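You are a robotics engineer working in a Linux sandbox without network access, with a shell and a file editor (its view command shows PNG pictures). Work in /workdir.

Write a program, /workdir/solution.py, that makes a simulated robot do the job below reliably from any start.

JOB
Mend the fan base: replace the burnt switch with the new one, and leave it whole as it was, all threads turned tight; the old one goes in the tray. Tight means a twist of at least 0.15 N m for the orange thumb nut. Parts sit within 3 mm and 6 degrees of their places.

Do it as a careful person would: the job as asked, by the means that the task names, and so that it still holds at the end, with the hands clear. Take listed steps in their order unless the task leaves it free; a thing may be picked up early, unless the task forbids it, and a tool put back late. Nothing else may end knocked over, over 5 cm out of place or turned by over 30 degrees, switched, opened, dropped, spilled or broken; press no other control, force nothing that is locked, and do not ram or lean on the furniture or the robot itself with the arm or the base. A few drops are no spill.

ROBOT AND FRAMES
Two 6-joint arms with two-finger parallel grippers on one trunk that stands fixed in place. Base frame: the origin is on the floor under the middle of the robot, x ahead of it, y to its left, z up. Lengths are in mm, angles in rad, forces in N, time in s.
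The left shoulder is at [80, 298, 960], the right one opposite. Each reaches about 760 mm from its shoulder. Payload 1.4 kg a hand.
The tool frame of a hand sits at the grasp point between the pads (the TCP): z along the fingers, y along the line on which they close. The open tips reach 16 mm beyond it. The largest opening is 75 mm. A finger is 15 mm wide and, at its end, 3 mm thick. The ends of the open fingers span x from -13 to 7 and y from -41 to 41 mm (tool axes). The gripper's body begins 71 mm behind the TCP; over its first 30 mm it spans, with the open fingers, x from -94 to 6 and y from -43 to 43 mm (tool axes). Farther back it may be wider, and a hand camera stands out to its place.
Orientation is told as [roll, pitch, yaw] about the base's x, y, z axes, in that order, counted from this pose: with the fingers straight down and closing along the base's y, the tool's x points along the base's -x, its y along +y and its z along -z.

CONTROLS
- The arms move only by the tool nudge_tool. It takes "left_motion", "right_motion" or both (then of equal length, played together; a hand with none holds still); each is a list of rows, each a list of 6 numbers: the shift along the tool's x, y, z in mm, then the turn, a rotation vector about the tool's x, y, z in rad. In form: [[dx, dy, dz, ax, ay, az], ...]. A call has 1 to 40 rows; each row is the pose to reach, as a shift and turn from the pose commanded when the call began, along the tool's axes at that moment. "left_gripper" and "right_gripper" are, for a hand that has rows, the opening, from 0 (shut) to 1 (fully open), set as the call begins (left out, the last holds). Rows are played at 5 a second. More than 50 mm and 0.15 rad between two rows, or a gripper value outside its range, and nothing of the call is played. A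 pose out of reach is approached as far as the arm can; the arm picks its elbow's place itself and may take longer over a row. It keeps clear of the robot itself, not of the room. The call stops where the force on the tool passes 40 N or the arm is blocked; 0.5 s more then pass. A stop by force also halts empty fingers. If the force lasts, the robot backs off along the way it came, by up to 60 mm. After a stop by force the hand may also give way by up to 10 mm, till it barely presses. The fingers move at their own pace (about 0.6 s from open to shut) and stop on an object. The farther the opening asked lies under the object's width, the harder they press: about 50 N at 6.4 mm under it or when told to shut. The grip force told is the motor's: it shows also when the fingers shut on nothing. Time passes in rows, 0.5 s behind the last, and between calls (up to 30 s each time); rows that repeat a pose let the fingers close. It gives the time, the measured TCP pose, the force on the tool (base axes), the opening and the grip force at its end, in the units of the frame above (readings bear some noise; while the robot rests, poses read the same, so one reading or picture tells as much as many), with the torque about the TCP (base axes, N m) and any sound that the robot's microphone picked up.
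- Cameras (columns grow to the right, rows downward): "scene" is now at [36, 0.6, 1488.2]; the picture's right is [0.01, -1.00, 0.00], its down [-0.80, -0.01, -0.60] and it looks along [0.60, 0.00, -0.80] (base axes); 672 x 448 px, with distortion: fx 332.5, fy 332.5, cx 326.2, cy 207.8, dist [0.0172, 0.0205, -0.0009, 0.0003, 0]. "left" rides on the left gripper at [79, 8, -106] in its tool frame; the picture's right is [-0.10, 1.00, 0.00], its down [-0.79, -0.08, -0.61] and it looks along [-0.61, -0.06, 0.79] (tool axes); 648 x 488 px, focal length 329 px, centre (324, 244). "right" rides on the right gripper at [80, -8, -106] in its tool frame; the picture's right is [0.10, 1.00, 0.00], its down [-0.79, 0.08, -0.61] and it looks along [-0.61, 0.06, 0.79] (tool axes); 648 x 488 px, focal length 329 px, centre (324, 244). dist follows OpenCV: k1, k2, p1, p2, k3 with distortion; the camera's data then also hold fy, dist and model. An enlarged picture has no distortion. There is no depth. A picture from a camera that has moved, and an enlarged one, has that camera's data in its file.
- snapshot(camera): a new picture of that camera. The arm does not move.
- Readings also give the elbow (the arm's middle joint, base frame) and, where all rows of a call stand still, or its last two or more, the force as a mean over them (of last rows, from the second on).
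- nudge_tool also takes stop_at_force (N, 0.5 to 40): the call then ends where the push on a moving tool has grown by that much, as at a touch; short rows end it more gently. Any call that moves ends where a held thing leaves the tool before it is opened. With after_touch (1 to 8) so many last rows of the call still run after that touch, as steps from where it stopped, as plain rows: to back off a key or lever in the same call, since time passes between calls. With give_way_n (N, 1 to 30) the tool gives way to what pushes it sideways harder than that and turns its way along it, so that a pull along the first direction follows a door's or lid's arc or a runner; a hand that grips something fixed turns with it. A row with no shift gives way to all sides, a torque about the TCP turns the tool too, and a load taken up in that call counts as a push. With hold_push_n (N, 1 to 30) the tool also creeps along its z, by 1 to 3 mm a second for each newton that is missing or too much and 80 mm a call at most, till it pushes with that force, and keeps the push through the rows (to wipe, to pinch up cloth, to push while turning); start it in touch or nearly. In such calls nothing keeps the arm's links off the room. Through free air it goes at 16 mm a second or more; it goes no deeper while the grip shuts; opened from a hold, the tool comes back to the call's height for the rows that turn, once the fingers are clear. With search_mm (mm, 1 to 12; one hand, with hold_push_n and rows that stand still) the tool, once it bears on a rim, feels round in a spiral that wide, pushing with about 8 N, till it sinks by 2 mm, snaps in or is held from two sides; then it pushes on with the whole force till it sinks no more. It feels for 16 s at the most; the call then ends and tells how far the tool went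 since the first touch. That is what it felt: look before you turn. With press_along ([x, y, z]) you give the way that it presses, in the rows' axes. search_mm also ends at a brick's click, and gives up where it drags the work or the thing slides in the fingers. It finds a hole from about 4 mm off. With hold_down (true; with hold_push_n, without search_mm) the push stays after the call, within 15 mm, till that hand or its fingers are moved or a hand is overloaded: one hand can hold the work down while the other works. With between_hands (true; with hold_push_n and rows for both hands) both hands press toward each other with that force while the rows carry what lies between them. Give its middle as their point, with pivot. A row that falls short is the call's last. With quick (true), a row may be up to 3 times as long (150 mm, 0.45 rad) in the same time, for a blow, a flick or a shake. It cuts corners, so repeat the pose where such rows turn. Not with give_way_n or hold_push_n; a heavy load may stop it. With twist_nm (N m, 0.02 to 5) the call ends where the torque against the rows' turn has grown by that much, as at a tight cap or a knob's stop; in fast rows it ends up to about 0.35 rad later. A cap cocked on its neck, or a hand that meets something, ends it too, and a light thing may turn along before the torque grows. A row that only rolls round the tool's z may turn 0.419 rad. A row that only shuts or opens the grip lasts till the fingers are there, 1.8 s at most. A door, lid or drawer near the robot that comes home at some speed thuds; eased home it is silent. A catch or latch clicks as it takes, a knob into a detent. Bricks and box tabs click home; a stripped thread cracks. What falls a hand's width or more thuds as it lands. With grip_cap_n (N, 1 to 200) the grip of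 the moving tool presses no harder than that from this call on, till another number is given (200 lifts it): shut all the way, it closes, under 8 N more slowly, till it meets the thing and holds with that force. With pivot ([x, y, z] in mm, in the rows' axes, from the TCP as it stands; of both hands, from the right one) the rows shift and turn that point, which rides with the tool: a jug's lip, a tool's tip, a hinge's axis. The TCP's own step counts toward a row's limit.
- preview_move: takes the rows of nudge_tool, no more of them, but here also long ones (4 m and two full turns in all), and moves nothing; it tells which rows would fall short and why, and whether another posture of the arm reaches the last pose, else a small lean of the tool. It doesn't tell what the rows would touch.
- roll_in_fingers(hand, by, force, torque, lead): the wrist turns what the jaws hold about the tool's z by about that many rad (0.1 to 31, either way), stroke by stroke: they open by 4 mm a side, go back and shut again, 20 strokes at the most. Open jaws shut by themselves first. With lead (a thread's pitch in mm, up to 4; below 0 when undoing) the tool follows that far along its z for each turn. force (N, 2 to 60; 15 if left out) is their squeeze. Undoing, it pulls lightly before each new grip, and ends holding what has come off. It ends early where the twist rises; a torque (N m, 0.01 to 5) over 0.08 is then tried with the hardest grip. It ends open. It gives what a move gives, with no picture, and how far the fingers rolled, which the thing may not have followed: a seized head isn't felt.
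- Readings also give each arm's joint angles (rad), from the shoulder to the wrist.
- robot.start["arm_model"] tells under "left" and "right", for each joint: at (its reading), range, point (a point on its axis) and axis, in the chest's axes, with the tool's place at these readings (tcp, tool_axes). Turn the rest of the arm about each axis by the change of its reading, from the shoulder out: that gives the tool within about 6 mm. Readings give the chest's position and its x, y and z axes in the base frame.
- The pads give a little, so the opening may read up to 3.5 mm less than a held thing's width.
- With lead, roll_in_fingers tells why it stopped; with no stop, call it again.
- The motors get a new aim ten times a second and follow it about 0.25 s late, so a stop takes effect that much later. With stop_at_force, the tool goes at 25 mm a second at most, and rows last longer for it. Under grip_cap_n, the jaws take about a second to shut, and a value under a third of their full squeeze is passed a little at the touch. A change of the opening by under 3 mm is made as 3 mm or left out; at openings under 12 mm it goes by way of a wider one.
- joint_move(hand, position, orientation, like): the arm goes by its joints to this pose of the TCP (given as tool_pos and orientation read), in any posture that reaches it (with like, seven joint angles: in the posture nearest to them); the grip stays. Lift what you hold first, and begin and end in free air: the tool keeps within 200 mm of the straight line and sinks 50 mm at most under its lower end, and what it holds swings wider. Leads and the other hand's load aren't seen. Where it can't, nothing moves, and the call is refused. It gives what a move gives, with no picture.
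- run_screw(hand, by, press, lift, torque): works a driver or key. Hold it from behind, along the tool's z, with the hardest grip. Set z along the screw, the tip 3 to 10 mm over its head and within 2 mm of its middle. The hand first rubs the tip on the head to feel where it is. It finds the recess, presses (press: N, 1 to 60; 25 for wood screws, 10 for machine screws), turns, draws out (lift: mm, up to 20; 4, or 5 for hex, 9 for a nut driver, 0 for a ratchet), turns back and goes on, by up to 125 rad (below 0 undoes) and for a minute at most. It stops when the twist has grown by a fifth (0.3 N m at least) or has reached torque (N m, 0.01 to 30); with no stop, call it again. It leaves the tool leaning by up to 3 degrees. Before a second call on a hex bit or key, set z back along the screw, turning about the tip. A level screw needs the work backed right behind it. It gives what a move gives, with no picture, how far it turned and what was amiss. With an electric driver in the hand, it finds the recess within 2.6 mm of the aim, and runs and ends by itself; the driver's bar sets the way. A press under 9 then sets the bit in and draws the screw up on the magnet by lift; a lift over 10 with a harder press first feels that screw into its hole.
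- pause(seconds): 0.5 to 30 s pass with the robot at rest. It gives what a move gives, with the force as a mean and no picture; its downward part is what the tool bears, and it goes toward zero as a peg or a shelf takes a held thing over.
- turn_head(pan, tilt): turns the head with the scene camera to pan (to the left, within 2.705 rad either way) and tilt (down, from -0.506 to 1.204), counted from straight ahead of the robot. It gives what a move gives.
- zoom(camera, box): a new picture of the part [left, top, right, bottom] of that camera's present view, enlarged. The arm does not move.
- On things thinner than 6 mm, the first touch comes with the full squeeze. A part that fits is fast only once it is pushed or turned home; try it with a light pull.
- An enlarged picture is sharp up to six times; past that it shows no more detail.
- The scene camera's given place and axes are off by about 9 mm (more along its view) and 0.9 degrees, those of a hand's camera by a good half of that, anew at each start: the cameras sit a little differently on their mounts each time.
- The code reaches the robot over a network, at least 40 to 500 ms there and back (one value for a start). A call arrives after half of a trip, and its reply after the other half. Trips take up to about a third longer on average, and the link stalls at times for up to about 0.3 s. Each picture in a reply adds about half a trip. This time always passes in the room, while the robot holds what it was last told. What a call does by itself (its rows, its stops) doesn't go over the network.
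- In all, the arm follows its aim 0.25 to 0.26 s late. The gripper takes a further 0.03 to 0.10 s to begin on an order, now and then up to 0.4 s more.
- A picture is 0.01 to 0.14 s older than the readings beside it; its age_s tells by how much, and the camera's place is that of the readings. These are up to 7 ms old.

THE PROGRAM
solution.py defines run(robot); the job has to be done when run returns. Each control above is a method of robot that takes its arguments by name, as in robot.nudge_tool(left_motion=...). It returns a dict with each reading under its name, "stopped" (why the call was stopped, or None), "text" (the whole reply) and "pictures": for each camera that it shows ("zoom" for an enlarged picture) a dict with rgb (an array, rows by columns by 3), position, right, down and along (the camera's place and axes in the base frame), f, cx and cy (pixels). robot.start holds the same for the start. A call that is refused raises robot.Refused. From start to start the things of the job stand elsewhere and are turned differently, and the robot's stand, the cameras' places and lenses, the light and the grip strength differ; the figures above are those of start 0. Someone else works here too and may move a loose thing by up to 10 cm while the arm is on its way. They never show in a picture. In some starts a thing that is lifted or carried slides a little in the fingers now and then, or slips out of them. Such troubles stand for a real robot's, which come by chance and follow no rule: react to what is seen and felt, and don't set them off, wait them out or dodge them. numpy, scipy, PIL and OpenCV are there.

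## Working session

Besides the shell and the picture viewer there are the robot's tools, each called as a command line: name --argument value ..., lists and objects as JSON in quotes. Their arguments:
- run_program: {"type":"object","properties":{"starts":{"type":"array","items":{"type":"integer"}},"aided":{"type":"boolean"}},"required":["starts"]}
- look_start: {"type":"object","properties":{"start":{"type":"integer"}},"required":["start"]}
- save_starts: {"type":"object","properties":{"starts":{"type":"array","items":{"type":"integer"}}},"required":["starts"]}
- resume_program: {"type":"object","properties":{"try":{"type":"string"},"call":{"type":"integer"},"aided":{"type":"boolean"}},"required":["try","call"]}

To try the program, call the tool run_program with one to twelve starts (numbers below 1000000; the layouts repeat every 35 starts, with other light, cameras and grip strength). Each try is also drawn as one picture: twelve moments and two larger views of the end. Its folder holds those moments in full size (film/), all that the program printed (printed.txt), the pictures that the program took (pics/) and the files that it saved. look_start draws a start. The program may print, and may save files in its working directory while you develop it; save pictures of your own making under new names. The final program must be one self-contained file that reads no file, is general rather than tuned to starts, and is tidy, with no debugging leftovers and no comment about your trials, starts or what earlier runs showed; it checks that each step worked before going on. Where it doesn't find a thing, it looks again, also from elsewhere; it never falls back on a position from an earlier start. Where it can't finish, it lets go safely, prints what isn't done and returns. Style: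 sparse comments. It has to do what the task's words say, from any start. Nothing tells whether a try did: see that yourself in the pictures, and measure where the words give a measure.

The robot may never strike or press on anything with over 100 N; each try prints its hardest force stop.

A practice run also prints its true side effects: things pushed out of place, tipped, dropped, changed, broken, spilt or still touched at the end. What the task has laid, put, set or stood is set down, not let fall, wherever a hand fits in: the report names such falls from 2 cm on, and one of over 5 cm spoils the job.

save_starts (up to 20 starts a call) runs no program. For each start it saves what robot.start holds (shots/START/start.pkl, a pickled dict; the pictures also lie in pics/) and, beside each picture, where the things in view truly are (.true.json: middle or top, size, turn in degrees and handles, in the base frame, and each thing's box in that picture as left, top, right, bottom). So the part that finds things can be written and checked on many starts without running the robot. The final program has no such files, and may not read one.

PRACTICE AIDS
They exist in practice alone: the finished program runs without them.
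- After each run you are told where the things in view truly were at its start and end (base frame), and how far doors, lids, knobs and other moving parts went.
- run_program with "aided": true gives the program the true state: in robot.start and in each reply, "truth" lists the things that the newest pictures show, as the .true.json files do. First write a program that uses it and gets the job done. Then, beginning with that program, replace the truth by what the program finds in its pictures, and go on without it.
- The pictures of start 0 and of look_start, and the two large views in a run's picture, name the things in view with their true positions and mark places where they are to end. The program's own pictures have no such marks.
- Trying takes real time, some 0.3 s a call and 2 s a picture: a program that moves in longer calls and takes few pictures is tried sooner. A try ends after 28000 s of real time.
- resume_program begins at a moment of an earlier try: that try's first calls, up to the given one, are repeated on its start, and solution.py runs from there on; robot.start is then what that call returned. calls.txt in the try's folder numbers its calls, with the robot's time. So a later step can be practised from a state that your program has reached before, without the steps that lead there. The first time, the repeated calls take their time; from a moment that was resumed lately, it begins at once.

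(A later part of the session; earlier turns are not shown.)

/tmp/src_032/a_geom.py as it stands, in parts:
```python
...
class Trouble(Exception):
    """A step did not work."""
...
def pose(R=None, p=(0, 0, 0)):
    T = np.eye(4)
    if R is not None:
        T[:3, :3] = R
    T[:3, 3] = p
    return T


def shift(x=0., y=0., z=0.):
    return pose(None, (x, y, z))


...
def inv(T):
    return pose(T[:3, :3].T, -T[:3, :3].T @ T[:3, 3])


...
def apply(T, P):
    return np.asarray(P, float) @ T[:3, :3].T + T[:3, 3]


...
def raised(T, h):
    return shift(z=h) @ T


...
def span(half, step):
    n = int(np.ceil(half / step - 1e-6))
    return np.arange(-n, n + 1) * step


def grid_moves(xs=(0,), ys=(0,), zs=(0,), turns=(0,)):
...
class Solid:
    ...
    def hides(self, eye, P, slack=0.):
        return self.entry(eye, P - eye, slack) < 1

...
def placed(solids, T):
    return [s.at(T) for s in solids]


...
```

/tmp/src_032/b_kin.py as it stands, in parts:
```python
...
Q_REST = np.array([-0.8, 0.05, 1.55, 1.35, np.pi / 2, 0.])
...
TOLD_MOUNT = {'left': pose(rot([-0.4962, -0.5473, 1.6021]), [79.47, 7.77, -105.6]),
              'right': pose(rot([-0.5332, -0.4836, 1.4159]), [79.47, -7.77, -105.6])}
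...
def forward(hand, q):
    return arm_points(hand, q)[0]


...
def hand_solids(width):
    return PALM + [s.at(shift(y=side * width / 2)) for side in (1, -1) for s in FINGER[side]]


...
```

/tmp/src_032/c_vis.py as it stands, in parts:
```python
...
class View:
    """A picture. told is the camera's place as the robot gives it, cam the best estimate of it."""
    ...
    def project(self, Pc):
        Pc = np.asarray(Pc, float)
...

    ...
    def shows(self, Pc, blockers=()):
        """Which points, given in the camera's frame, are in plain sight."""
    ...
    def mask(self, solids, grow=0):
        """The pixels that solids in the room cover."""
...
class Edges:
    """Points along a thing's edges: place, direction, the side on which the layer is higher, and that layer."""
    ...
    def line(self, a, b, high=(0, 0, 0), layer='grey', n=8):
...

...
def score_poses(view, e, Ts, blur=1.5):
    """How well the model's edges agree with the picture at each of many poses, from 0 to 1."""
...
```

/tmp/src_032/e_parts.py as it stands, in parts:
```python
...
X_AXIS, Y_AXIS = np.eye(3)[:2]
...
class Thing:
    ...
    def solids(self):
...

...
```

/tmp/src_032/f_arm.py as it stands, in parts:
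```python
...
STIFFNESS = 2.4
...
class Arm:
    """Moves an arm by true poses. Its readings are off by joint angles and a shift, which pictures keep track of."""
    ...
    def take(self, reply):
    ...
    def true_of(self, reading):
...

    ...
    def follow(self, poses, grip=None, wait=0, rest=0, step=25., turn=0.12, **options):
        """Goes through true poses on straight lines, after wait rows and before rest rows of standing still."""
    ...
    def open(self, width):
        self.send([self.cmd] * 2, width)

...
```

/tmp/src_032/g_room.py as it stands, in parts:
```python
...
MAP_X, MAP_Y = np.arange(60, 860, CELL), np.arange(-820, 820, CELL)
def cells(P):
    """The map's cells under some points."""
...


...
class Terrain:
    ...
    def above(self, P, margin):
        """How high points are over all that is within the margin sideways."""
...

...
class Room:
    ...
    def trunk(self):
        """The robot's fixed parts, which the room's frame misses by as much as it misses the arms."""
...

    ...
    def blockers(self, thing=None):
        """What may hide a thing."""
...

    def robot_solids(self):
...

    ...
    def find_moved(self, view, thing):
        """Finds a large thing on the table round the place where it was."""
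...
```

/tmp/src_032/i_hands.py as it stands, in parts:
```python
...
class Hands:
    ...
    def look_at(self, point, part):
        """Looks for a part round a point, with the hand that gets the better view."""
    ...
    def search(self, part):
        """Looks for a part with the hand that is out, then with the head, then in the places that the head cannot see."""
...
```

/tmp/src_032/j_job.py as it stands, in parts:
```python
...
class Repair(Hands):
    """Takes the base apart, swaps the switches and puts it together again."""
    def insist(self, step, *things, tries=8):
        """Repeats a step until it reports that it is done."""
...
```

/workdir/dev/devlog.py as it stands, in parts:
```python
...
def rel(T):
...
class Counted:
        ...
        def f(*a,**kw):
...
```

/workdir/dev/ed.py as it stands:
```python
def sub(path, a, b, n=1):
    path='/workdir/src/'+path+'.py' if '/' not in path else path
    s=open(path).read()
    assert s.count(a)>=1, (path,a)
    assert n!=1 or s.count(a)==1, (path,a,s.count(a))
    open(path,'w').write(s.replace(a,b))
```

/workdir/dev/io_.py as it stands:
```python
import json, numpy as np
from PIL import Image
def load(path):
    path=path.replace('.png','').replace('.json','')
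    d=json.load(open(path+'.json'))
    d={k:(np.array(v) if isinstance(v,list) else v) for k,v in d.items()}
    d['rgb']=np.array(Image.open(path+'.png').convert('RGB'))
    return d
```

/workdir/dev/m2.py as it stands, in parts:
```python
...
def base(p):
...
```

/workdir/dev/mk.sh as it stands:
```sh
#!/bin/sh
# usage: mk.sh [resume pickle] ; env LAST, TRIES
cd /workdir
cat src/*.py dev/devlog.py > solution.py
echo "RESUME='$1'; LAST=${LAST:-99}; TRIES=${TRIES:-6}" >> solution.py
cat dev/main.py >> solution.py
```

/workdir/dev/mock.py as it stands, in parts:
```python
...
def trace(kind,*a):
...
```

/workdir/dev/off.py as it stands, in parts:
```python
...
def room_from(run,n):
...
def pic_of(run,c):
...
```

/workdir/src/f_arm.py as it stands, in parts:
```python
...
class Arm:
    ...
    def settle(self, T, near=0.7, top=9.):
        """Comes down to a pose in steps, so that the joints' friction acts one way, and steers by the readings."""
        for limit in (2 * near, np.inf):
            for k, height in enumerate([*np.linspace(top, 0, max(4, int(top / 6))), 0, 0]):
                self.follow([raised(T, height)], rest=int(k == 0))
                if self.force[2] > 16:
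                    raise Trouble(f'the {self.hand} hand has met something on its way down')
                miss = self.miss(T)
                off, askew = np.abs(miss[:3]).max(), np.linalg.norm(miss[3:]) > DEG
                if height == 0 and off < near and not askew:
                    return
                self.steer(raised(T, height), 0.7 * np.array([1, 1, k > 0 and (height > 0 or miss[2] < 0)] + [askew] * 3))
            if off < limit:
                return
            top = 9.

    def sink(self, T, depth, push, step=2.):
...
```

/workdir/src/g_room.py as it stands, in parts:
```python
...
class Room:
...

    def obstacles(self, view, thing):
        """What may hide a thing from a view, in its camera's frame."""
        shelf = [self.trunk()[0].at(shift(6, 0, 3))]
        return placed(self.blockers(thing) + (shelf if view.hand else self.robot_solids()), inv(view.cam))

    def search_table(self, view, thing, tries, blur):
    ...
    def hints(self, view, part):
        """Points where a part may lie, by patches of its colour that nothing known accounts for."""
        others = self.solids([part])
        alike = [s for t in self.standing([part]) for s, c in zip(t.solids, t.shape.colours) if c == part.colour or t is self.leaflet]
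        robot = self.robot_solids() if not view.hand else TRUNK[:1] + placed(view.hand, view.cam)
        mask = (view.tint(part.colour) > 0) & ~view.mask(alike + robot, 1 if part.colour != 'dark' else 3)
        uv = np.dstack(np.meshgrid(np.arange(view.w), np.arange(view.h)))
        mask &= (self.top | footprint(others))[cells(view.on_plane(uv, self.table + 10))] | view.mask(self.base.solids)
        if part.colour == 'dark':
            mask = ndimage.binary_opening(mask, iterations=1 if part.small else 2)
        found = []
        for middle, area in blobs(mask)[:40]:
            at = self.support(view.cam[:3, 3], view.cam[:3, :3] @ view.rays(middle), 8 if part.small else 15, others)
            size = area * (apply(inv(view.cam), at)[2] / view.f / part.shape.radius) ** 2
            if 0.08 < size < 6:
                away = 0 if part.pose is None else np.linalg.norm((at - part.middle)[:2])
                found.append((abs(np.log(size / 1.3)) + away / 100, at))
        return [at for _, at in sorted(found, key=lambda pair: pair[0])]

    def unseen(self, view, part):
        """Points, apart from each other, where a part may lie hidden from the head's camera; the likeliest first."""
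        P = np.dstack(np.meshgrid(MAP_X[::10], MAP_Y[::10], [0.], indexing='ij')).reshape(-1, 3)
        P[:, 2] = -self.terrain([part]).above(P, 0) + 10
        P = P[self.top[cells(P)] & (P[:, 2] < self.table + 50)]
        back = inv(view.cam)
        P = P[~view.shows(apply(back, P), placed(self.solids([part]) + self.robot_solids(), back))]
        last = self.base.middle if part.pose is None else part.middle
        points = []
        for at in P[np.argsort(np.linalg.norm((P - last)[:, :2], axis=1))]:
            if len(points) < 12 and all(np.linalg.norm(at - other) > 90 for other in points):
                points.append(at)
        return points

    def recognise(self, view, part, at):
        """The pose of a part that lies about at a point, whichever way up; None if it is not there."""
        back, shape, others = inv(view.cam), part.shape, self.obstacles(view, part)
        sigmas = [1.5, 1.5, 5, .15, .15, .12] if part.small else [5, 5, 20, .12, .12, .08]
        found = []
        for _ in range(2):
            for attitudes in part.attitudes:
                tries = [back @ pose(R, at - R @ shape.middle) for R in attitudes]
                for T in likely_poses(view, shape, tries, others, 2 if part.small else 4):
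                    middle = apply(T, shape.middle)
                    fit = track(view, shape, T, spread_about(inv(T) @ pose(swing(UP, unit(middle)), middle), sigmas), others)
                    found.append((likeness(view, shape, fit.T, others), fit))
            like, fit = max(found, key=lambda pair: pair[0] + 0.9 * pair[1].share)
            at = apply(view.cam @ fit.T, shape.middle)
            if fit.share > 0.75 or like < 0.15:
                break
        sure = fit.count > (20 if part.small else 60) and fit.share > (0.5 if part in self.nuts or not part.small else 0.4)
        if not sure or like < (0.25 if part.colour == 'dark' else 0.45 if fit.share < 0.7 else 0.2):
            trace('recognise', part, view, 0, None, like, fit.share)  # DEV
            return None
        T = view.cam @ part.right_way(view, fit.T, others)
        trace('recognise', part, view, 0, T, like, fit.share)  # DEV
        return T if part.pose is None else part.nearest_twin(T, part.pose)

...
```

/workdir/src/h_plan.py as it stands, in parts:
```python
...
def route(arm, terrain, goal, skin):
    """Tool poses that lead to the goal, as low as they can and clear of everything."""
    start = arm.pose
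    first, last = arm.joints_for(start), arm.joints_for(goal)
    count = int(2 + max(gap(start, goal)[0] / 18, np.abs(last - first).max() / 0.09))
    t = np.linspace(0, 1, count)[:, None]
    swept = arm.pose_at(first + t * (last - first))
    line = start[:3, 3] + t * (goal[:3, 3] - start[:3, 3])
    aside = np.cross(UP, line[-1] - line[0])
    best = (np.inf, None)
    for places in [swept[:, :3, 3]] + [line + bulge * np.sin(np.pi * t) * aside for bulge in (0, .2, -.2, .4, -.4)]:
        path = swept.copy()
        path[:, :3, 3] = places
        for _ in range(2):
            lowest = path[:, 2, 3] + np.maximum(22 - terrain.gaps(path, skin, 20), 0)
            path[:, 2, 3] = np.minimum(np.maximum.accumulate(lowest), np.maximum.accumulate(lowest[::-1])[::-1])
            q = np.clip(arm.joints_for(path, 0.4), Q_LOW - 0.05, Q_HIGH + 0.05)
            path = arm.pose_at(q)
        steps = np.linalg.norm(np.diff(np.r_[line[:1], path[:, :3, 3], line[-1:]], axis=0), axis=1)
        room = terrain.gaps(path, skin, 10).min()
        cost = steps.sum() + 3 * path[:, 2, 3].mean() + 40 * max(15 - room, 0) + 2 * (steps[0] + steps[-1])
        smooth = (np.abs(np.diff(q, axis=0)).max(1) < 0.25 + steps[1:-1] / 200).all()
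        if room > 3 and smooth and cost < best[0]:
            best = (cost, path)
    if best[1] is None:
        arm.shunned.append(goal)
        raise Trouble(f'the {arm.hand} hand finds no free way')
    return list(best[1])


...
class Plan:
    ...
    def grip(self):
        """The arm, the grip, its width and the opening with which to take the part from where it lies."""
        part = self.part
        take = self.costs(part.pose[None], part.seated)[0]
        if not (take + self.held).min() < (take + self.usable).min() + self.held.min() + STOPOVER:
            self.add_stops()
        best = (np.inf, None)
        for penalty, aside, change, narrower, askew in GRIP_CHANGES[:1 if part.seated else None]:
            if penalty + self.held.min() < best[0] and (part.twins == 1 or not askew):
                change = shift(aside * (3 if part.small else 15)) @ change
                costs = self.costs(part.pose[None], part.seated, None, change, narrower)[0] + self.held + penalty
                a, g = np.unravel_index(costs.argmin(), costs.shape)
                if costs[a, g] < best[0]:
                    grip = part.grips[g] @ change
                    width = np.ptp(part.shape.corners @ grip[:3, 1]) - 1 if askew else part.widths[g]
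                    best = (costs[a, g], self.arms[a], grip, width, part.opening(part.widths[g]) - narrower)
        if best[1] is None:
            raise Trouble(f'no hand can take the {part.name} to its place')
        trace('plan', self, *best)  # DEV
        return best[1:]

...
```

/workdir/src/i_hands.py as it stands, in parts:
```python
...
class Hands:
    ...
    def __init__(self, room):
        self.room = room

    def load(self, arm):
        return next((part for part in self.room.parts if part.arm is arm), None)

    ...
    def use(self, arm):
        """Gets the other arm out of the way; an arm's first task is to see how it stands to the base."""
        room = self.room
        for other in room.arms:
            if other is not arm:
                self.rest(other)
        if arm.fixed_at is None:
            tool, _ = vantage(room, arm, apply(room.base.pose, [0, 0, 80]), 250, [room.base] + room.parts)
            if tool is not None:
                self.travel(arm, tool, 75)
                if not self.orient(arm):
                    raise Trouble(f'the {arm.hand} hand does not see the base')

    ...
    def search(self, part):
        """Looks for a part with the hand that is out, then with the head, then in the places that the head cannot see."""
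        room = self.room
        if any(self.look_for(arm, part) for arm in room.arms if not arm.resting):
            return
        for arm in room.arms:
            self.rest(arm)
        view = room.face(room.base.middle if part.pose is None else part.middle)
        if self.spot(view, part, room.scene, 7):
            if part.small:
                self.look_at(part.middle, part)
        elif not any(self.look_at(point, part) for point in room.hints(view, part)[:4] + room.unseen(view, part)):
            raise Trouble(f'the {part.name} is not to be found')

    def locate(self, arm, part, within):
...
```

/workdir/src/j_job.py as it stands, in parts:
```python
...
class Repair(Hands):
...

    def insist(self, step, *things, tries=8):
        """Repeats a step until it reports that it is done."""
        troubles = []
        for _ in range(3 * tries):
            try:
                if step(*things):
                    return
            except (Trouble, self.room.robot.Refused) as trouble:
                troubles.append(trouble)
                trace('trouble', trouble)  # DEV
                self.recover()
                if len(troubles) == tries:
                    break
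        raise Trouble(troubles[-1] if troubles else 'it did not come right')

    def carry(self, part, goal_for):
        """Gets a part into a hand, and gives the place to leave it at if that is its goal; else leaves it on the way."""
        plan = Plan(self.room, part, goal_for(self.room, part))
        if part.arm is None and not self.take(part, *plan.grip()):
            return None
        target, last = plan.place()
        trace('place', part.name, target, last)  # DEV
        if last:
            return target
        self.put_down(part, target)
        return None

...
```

View /tmp/m.jpg

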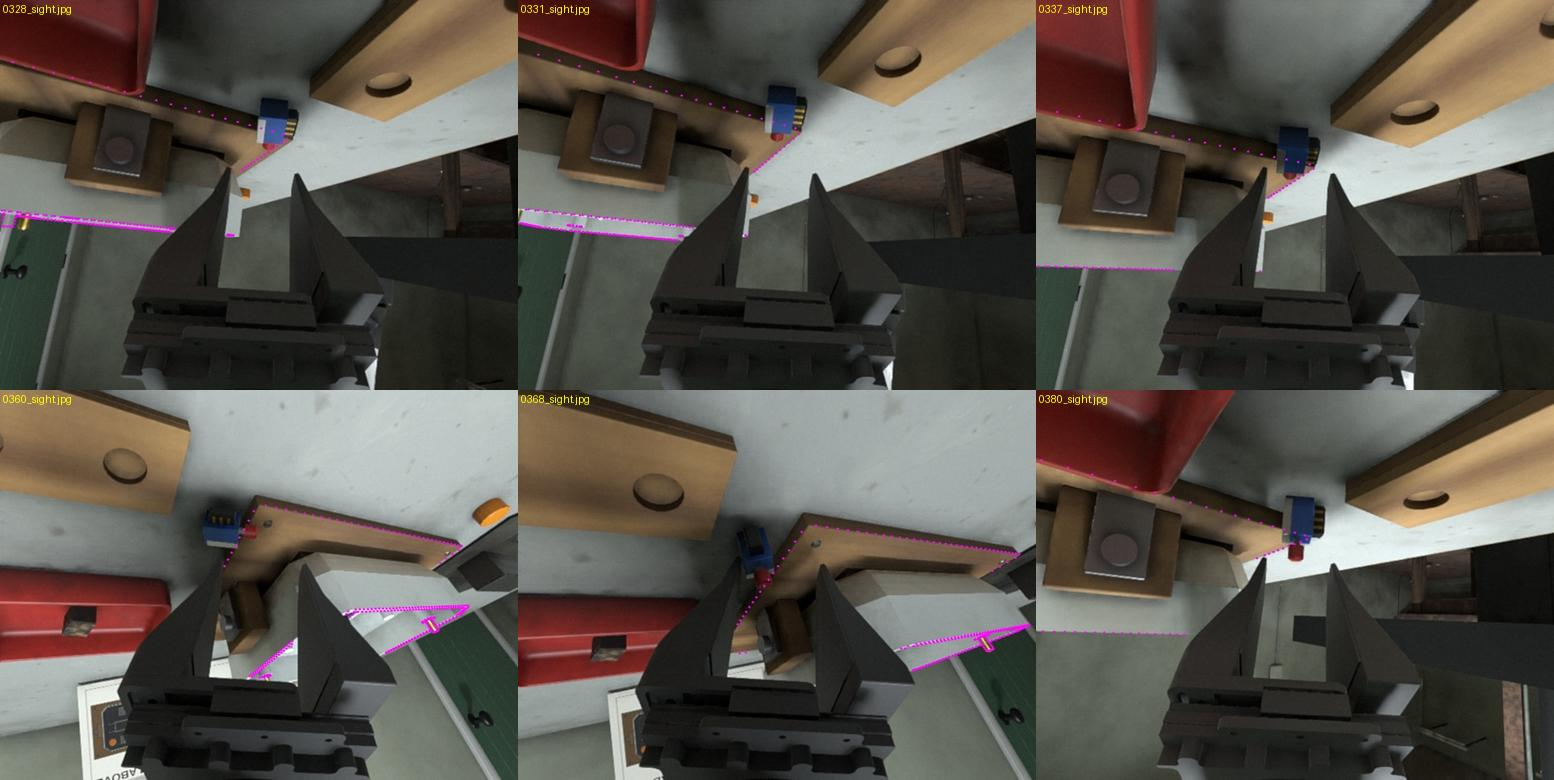

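```bash
cd /workdir; grep -n "def grid_moves" -A12 src/a_geom.py; python - <<'E'
exec(open('/workdir/dev/ed.py').read())
sub('g_room','''    def obstacles(self, view, thing):
        """What may hide a thing from a view, in its camera's frame."""
        shelf = [self.trunk()[0].at(shift(6, 0, 3))]
        return placed(self.blockers(thing) + (shelf if view.hand else self.robot_solids()), inv(view.cam))
''','''    def shelf_in(self, view):
        """The robot's shelf, if its edge is in a hand's picture; it is too near for its known place to tell what it hides."""
        shelf = self.trunk()[0]
        front, _, top = shelf.corners.max(0)
        if view.cam[0, 3] > front + 14:
            return []
        edge, at = Edges().line(-80 * Y_AXIS, 80 * Y_AXIS, n=240), shift(front, view.cam[1, 3], top)
        moves = at @ grid_moves(span(14, 0.1), turns=span(0.03, 0.006))
        tries = inv(view.cam) @ moves
        inside = view.inside(view.project(edge.P @ tries[:, :3, :3].transpose(0, 2, 1) + tries[:, None, :3, 3])).sum(1)
        scores = score_poses(view, edge, tries, 3.) * len(edge.P) / (inside + 8)
        trace('shelf', round(float(scores.max()), 2), (moves[scores.argmax()] - at)[0, 3].round(1))  # DEV
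        return [shelf.at(moves[scores.argmax()] @ inv(at))] if scores.max() > 0.15 else []

    def obstacles(self, view, thing):
        """What may hide a thing from a view, in its camera's frame."""
        return placed(self.blockers(thing) + (self.shelf_in(view) if view.hand else self.robot_solids()), inv(view.cam))
''')
sub('g_room','''TRUNK[:1] + placed(view.hand, view.cam)''','''self.shelf_in(view) + placed(view.hand, view.cam)''')
sub('g_room','''    def unseen(self, view, part):
        """Points, apart from each other, where a part may lie hidden from the head's camera; the likeliest first."""
        P = np.dstack(np.meshgrid(MAP_X[::10], MAP_Y[::10], [0.], indexing='ij')).reshape(-1, 3)
        P[:, 2] = -self.terrain([part]).above(P, 0) + 10
        P = P[self.top[cells(P)] & (P[:, 2] < self.table + 50)]
        back = inv(view.cam)
        P = P[~view.shows(apply(back, P), placed(self.solids([part]) + self.robot_solids(), back))]
        last = self.base.middle if part.pose is None else part.middle
        points = []
        for at in P[np.argsort(np.linalg.norm((P - last)[:, :2], axis=1))]:
            if len(points) < 12 and all(np.linalg.norm(at - other) > 90 for other in points):
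                points.append(at)
        return points
''','''    def places(self, part):
        """Points where a part could lie, the nearest to its last place first."""
        P = np.dstack(np.meshgrid(MAP_X[::10], MAP_Y[::10], [0.], indexing='ij')).reshape(-1, 3)
        terrain = self.terrain([part])
        P[:, 2] = -terrain.above(P, 0) + 8
        P = P[self.top[cells(P)] & (P[:, 2] < self.table + 50) & (terrain.above(P, 6) > -6)]
        last = self.base.middle if part.pose is None else part.middle
        return P[np.argsort(np.linalg.norm((P - last)[:, :2], axis=1))]

    def unseen(self, view, part, P):
        """Those of some points that a picture does not show well."""
        Pc = apply(inv(view.cam), P)
        near = (Pc[:, 2] < 400) & view.inside(view.project(Pc), 50) if view.hand else True
        return P[~(near & view.shows(Pc, self.obstacles(view, part)))]
''')
sub('g_room','''        sure = fit.count > (20 if part.small else 60) and fit.share > (0.5 if part in self.nuts or not part.small else 0.4)
''','''        whole = not part.small or view.inside(view.project(apply(fit.T, shape.corners)), -3).all()
        sure = whole and fit.count > (20 if part.small else 60) and fit.share > (0.5 if part in self.nuts or not part.small else 0.4)
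''')
sub('i_hands','''        self.room = room

    def load''','''        self.room = room
        self.searched = None

    def load''')
sub('i_hands','''        room = self.room
        if not part.small and room.find_moved(view, part):''','''        room, self.searched = self.room, view
        if not part.small and room.find_moved(view, part):''')
sub('i_hands','''        elif not any(self.look_at(point, part) for point in room.hints(view, part)[:4] + room.unseen(view, part)):
            raise Trouble(f'the {part.name} is not to be found')
''','''            return
        hints, places, tried = room.hints(view, part)[:4], room.unseen(view, part, room.places(part)), []
        while len(tried) < 20:
            point = next((P for P in [*hints, *places] if all(np.linalg.norm(P - other) > 30 for other in tried)), None)
            if point is None:
                break
            tried.append(point)
            if self.look_at(point, part):
                return
            places = room.unseen(self.searched, part, places)
            hints += room.hints(self.searched, part)[:1] if part.colour != 'dark' else []
        raise Trouble(f'the {part.name} is not to be found')
''')
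sub('h_plan','''        """The arm, the grip, its width and the opening with which to take the part from where it lies."""''','''        """The arm, the grip, its width and the opening with which to take the part from where it lies, if there are any."""''')
sub('h_plan','''        if best[1] is None:
            raise Trouble(f'no hand can take the {part.name} to its place')
        trace('plan', self, *best)  # DEV
        return best[1:]
''','''        if best[1] is not None: trace('plan', self, *best)  # DEV
        return None if best[1] is None else best[1:]
''')
sub('j_job','''        if part.arm is None and not self.take(part, *plan.grip()):
            return None
''','''        if part.arm is None:
            grip = plan.grip()
            if grip is None:
                part.lost = not part.seated
                raise Trouble(f'no hand can take the {part.name} to its place')
            if not self.take(part, *grip):
                return None
''')
sub('f_arm','''                if self.force[2] > 16:
                    raise Trouble(f'the {self.hand} hand has met something on its way down')
                miss = self.miss(T)
''','''                miss = self.miss(T)
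                if self.force[2] > 9 and -5 < miss[2] < -1 and np.linalg.norm(miss[:2]) < 2.5:
                    # Something bears the hand just short of the pose.
                    self.trim[2] += self.force[2] / STIFFNESS
                    self.follow([raised(T, height)])
                    return
                if self.force[2] > 16:
                    raise Trouble(f'the {self.hand} hand has met something on its way down')
''')
sub('j_job','def insist(self, step, *things, tries=8):','def insist(self, step, *things, tries=12):')
E
grep -h " n[12] " runs/032_*/log.txt | python -c "
import sys,re,numpy as np
z=[]
for l in sys.stdin:
    m=re.search(r'F \[\s*(\S+)\s+(\S+)\s+([-\d.]+)',l)
    if m: z.append(float(m[3]))
z=np.array(z); print(len(z),np.histogram(z,[-50,-9,-6,-4,4,6,9,16,50]))"
```

```text
146:def grid_moves(xs=(0,), ys=(0,), zs=(0,), turns=(0,)):
147-    g = np.array(np.meshgrid(xs, ys, zs, turns, indexing='ij'), float).reshape(4, -1)
148-    M = np.tile(np.eye(4), (g.shape[1], 1, 1))
149-    M[:, :3, 3] = g[:3].T
150-    M[:, 0, 0] = M[:, 1, 1] = np.cos(g[3])
151-    M[:, 1, 0], M[:, 0, 1] = np.sin(g[3]), -np.sin(g[3])
152-    return M
153-
154-
155-def outline(hx, hy, z, cut=0., at=(0, 0)):
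156-    """The corners of a level rectangle, anticlockwise, cut off if so asked."""
157-    pts = [(hx, hy - cut), (hx - cut, hy), (cut - hx, hy), (-hx, hy - cut)] if cut else [(hx, hy), (-hx, hy)]
158-    pts = np.r_[pts, np.negative(pts)] + at
4608 (array([  45,   37,   77, 4051,  178,  106,   89,   25]), array([-50,  -9,  -6,  -4,   4,   6,   9,  16,  50]))
```

```bash
cd /workdir; cat dev/lib.py; cat > dev/t11.py <<'E'
exec(open('/workdir/dev/off.py').read())
run='032_start40'; R=room_from(run,6)
def trace(kind,*a): print(kind,a) if kind=='shelf' else None
ims=[]
for c in (357,358,360,386,387,410,436,457):
    try: f=pic_of(run,c)
    except Exception as e: print(c,e); continue
    d=json.load(open(f[:-4]+'.json')); d['rgb']=np.array(Image.open(f).convert('RGB'))
    d.setdefault('f',d.get('fx'))
    v=View(d); arm=min(R.arms,key=lambda A:abs(A.hand=='left')!=(c in(386,387,410,436)))
    v.cam=arm.true_of(v.told@inv(TOLD_MOUNT[arm.hand]))@arm.mount
    v.hand=placed(hand_solids(31),inv(arm.mount))
    t=time.time(); s=R.shelf_in(v); print(c,f,v.cam[:3,3],time.time()-t)
    m=v.mask(s); im=v.rgb.copy(); im[m]=(im[m]*0.6+[0,80,0]).astype(np.uint8); ims.append(cv2.resize(im,(390,293)))
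Image.fromarray(np.vstack([np.hstack(ims[:4]),np.hstack(ims[4:8])])).save('/tmp/m.jpg')
E
python dev/t11.py
```

```text
import sys,glob,json,pickle; sys.path.insert(0,'/workdir/dev')
for _f in sorted(glob.glob('/workdir/src/*.py')): exec(compile(open(_f).read(),_f,'exec'))
from io_ import load
from PIL import Image
np.set_printoptions(precision=2,suppress=True,linewidth=200)
def trace(*a,**k): pass
def log(*a): print(*a)
def draw(view,e,T,sc=2,col=(255,0,255),img=None,r=14):
    if img is None: img=cv2.resize(view.rgb,None,fx=sc,fy=sc,interpolation=cv2.INTER_CUBIC)
    if e is None: return img
    uv=view.project(apply(T,e.P if hasattr(e,'P') else e))
    for u in uv:
        if np.abs(u).max()<1e4: cv2.circle(img,tuple(int(x) for x in np.round(((u+0.5)*sc-0.5)*16)),r,col,-1,cv2.LINE_AA,4)
    return img
def sheet(ims,cols,path='/workdir/dev/a.png'):
    h=max(i.shape[0] for i in ims); w=max(i.shape[1] for i in ims)
    W=np.zeros((h*((len(ims)+cols-1)//cols),w*cols,3),np.uint8)
    for j,i in enumerate(ims): W[h*(j//cols):h*(j//cols)+i.shape[0],w*(j%cols):w*(j%cols)+i.shape[1]]=i
    Image.fromarray(W).save(path)
def ortho(view,T,z,box,sc=5):
    """plane z of the model frame; picture: up = +x, left = +y"""
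    x0,x1,y0,y1=box
    ys=y1-(np.arange(int((y1-y0)*sc))+.5)/sc; xs=x1-(np.arange(int((x1-x0)*sc))+.5)/sc
    Y,X=np.meshgrid(ys,xs); uv=view.project(apply(T,np.dstack([X,Y,0*X+z]))).astype(np.float32)
    im=cv2.remap(view.rgb,uv[...,0],uv[...,1],cv2.INTER_CUBIC)
    st=10
    for x in range(int(np.ceil(x0/st))*st,int(x1)+1,st):
        for y in range(int(np.ceil(y0/st))*st,int(y1)+1,st):
            cv2.circle(im,(int((y1-y)*sc),int((x1-x)*sc)),2 if (x or y) else 4,(0,255,255),-1)
    return im
def ba(views,Ts,model,par,free,reaches,group=None,fix=False,prior=0.02,verbose=True):
    """model(par)->Edges, blockers ; Ts model->camera; views of one group share a pose change"""
    Ts=[T.copy() for T in Ts]; par=dict(par); model=frozen(model)
    grp=list(range(len(views))) if group is None else group
    n=max(grp)+1; nf=len(free)
    for reach in reaches:
        e,B=model(par)
        K=[v.shows(apply(T,e.P),placed(B,T)) for v,T in zip(views,Ts)]
        M=[match_edges(v,e.only(k),T,reach*min(max(1,v.f/329/1.5),3)) if k.sum() else None for v,T,k in zip(views,Ts,K)]
        for it in range(3):
            e=model(par)[0]; es=[model({**par,k:par[k]+1e-3})[0] for k in free]
            H=np.zeros((6*n+nf,)*2); g=np.zeros(6*n+nf); allr=[]
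            for i,(v,T,k,m) in enumerate(zip(views,Ts,K,M)):
                if m is None: allr.append([0]); continue
                q,nn,w=m
                f=lambda P,TT:((v.project(apply(TT,P[k]))-q)*nn).sum(1)
                r=f(e.P,T); J=[]
                for j in range(6):
                    x=np.zeros(6); x[j]=1e-3 if j<3 else 1e-5
                    J.append((f(e.P,T@twist(x))-r)/x[j])
                for e2 in es: J.append((f(e2.P,T)-r)/1e-3 if len(e2.P)==len(e.P) else 0*r)
                J=np.array(J).T
                ww=w/(1+(r/max(0.4,reach/4)/max(1,v.f/329/2))**2)**2
                idx=np.r_[6*grp[i]:6*grp[i]+6,6*n:6*n+nf]
                H[np.ix_(idx,idx)]+=J.T@(J*ww[:,None]); g[idx]+=J.T@(ww*r); allr.append(r[w>0])
            H+=np.diag(np.r_[np.tile([1e9 if fix else 1e-2]*3+[1e13 if fix else 100]*3,n),[prior]*nf])
            x=-np.linalg.solve(H,g)
            Ts=[T@twist(x[6*grp[i]:6*grp[i]+6]) for i,T in enumerate(Ts)]
            for k,dx in zip(free,x[6*n:]): par[k]+=dx
    if verbose:
        sd=np.sqrt(np.diag(np.linalg.inv(H))[6*n:])*0.4
        print('med res',np.array([np.median(np.abs(r)) for r in allr]))
        print(', '.join(f'{k}={par[k]:.2f}({s:.2f})' for k,s in zip(free,sd)))
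    return Ts,par
class FakeRobot:
    class Refused(Exception): pass
    def __init__(s,start): s.start=start
def arm_from(path,hand='left'):
    A=Arm(FakeRobot(pickle.load(open('/workdir/shots/4/start.pkl','rb'))),hand); A.__dict__.update(pickle.load(open(path,'rb'))); return A
def handview(A,path,width):
    v=View(load(path)); v.reading=v.told@inv(TOLD_MOUNT[A.hand]); v.cam=A.true_of(v.reading)@A.mount
    v.hand=placed(hand_solids(width),inv(A.mount)); return v

def frozen(model):
    ns=[]
    def m(p):
        old=Edges.line; i=[0]
        def line(self,a,b,high=(0,0,0),layer='grey',n=8):
            if i[0]>=len(ns): ns.append(n)
            i[0]+=1
            return old(self,a,b,high,layer,ns[i[0]-1])
        Edges.line=line
        try: return model(p)
        finally: Edges.line=old
    return m

def fitshape(V,Ts,make,P,free,reaches,prior=0.05):
    Ts=list(Ts); P=dict(P); n=len(V)
    for reach in reaches:
        S=make(P); Es=[]
        # numerical: signed shift of each edge point along model via plane offsets
        for it in range(1):
            H=np.zeros((6*n+len(free),)*2); g=np.zeros(len(H)); Ss=[make({**P,k:P[k]+1e-3}) for k in free]; meds=[]
            for i,(v,T) in enumerate(zip(V,Ts)):
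                e=S.edges(inv(T)[:3,3]).seen(v,T); q,nn,w=match_edges(v,e,T,reach)
                f=lambda X,TT:((v.project(apply(TT,X))-q)*nn).sum(1)
                r=f(e.P,T); J=[]
                for j in range(6):
                    x=np.zeros(6); x[j]=1e-3 if j<3 else 1e-5; J.append((f(e.P,T@twist(x))-r)/x[j])
                for S2 in Ss:
                    X=np.r_[S2.rows[:,:3],S2.marks.P]; d=np.linalg.norm(e.P[:,None]-X[None],axis=2); k=d.argmin(1)
                    J.append(np.where(d.min(1)<3e-3,(f(X[k],T)-r)/1e-3,0))
                J=np.array(J).T; ww=w/(1+(r/max(.6,reach/3))**2)**2
                idx=np.r_[6*i:6*i+6,6*n:len(H)]
                H[np.ix_(idx,idx)]+=J.T@(J*ww[:,None]); g[idx]+=J.T@(ww*r); meds.append(np.median(np.abs(r[w>0])))
            H+=np.diag(np.r_[np.tile([.01]*3+[100]*3,n),[prior*100]*len(free)])
            x=-np.linalg.solve(H,g); Ts=[T@twist(x[6*i:6*i+6]) for i,T in enumerate(Ts)]
            for k,dx in zip(free,x[6*n:]): P[k]+=dx
    print(np.array(meds)); print(', '.join(f'{k}={P[k]:.2f}' for k in P))
    return Ts,P
shelf (0.49, np.float64(-8.7))
357 runs/032_start40/pics/404_right.png [ 155.16 -283.39  920.43] 0.17143034934997559
shelf (0.49, np.float64(-8.6))
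358 runs/032_start40/pics/405_zoom.png [ 155.26 -283.39  920.42] 0.1510171890258789
shelf (0.48, np.float64(-8.7))
360 runs/032_start40/pics/407_zoom.png [ 155.26 -283.39  920.42] 0.1479485034942627
shelf (0.56, np.float64(-8.8))
386 runs/032_start40/pics/434_left.png [ 160.06 -274.22  900.17] 0.14314651489257812
shelf (0.48, np.float64(-8.7))
387 runs/032_start40/pics/435_zoom.png [ 160.06 -274.22  900.17] 0.1494150161743164
shelf (0.43, np.float64(-4.4))
410 runs/032_start40/pics/458_zoom.png [ 156.75 -275.53  919.45] 0.15704989433288574
shelf (0.5, np.float64(-5.2))
436 runs/032_start40/pics/487_zoom.png [ 152.97 -278.6   919.26] 0.15595722198486328
shelf (0.46, np.float64(-8.2))
457 runs/032_start40/pics/508_zoom.png [ 155.04 -285.22  921.79] 0.15245485305786133
```

View /tmp/m.jpg

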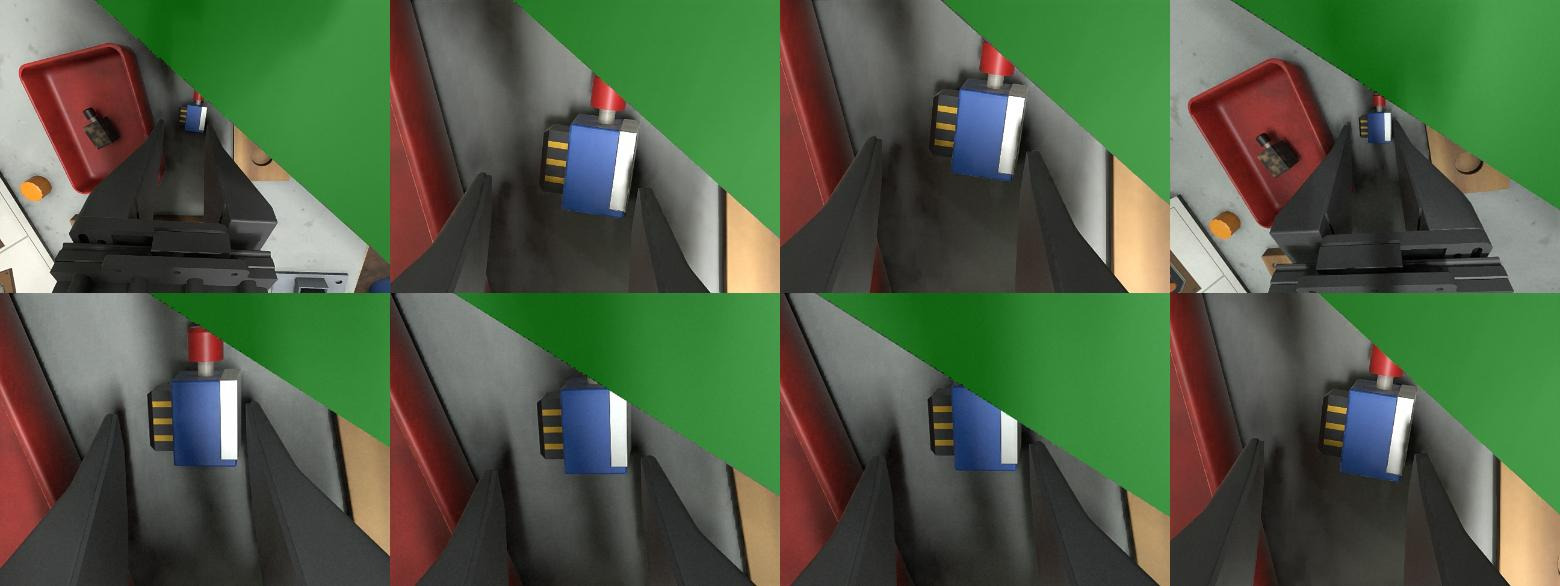

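```bash
cd /workdir; python - <<'E'
exec(open('/workdir/dev/ed.py').read())
sub('g_room','if view.cam[0, 3] > front + 14:','if view.cam[0, 3] > front + 6:')
sub('g_room','grid_moves(span(14, 0.1), turns=span(0.03, 0.006))','grid_moves(np.arange(-20, 6, 0.1), turns=span(0.03, 0.006))')
E
cat > dev/t12.py <<'E'
exec(open('/workdir/dev/off.py').read())
# search coverage mock: where does the hand go when the switch is never seen
R=room_from('032_start42',1); J=Repair(R)
for A in R.arms: A.cmd=A.reading=forward(A.hand,Q_REST); A.resting=True
R.new.pose=None; R.new.lost=True
f=glob.glob('runs/032_start42/pics/011_scene.png')[0]; v=View(load(f)); v.cam=v.told@R.head
R.face=lambda p:v
blank=load('runs/032_start42/pics/016_left.png'); blank['rgb']=np.full_like(blank['rgb'],128)
def pic(s,box=None):
    w=View(blank); w.reading=s.reading; w.cam=s.pose@s.mount; w.hand=placed(hand_solids(s.width),inv(s.mount)); return w
Arm.picture=pic
la=J.look_at
def look_at(p,part):
    t=time.time(); r=la(p,part); w=J.searched; sw=np.array([[597,115,748.]])+R.base.pose[:3,3]-[480,150,740]
    print(apply(inv(R.base.pose),p).round(), 'cam',rel(w.cam).round(),'switch shown',len(R.unseen(w,part,sw))==0,round(time.time()-t,1)); return r
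J.look_at=look_at
try: J.search(R.new)
except Trouble as e: print(e)
E
python dev/t12.py
```

```text
[101.   1.  20.] cam [-447. -125.  741.] switch shown False 0.2
[100. -39.  20.] cam [  46. -389.  242.] switch shown False 0.3
[101.  41.  20.] cam [  46. -389.  242.] switch shown False 0.2
[121. -19.   8.] cam [   8. -286.  190.] switch shown True 0.3
[121.  21.   8.] cam [ 46. 233. 183.] switch shown False 0.4
[ 43. 122.  20.] cam [-73. 194. 215.] switch shown False 0.3
[  58. -218.    8.] cam [ -54. -272.  152.] switch shown False 0.4
[  37. -298.    8.] cam [ -66. -332.  164.] switch shown True 0.3
[361.  38.   8.] cam [ -66. -332.  164.] switch shown True 0.2
[362.  78.   8.] cam [ -66. -332.  164.] switch shown True 0.2
[363. 118.   8.] cam [ -66. -332.  164.] switch shown True 0.2
[363. 158.   8.] cam [ -66. -332.  164.] switch shown True 0.2
[364. 198.   8.] cam [ 10. 175. 230.] switch shown False 0.4
[ 357. -262.    8.] cam [  13. -346.  230.] switch shown False 0.4
[-51. 603.   8.] cam [-145.  486.  125.] switch shown False 0.4
the new switch is not to be found
```

```bash
cd /workdir; TRIES=12 sh dev/mk.sh; rm -rf /tmp/src_033; cp -r src /tmp/src_033; timeout 500 python dev/mock.py 5 7 1 2>&1 | cut -c1-400
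```

```text
5 [ 410. -127.] nea:r5/160 >-153,-2 far:r-10/104 >129,-172 cove:r-0(2.7) >276,-342 batt:r10(2.9) >-176,111 burn:r5(0.2) >27,-240 new:rV-5(19.1) >138,-221* new:r50(6.1) >147,-274* new:r5(0.1) >0,-4 batt:r10(0.1) >0,0 cove:r0(0.0) near:r-0(0.0) >-56,68 far:r15(0.1) >56,-68 25s
7 [480. 150.] nea:l25/176 >-116,166 far:l20/88 >-148,-58 cove:l-0(1.7) >-36,278 batt:l-0(2.8) >-116,422 burn:l25(0.8) >-10,-233 new:lV20(17.5) >-147,-114* new:l50(5.3) >-145,-127* new:l5(0.4) >0,-4 batt:l0(0.1) >0,0 cove:l-0(0.1) near:l-10(0.1) >-56,68 far:l25(0.7) >56,-68 25s
1 [480. 150.] nea:l25/176 >60,214 far:l20/88 >76,278 cove:l-0(1.6) >-68,278 batt:l-0(2.9) >-100,438 burn:l25(0.8) >-9,-230 new:r45(7.2) >-153,-158* new:l10(0.3) >0,-4 batt:l-0(0.1) >0,0 cove:l-0(0.1) near:l15(0.2) >-56,68 far:l20(0.2) >56,-68 20s
```

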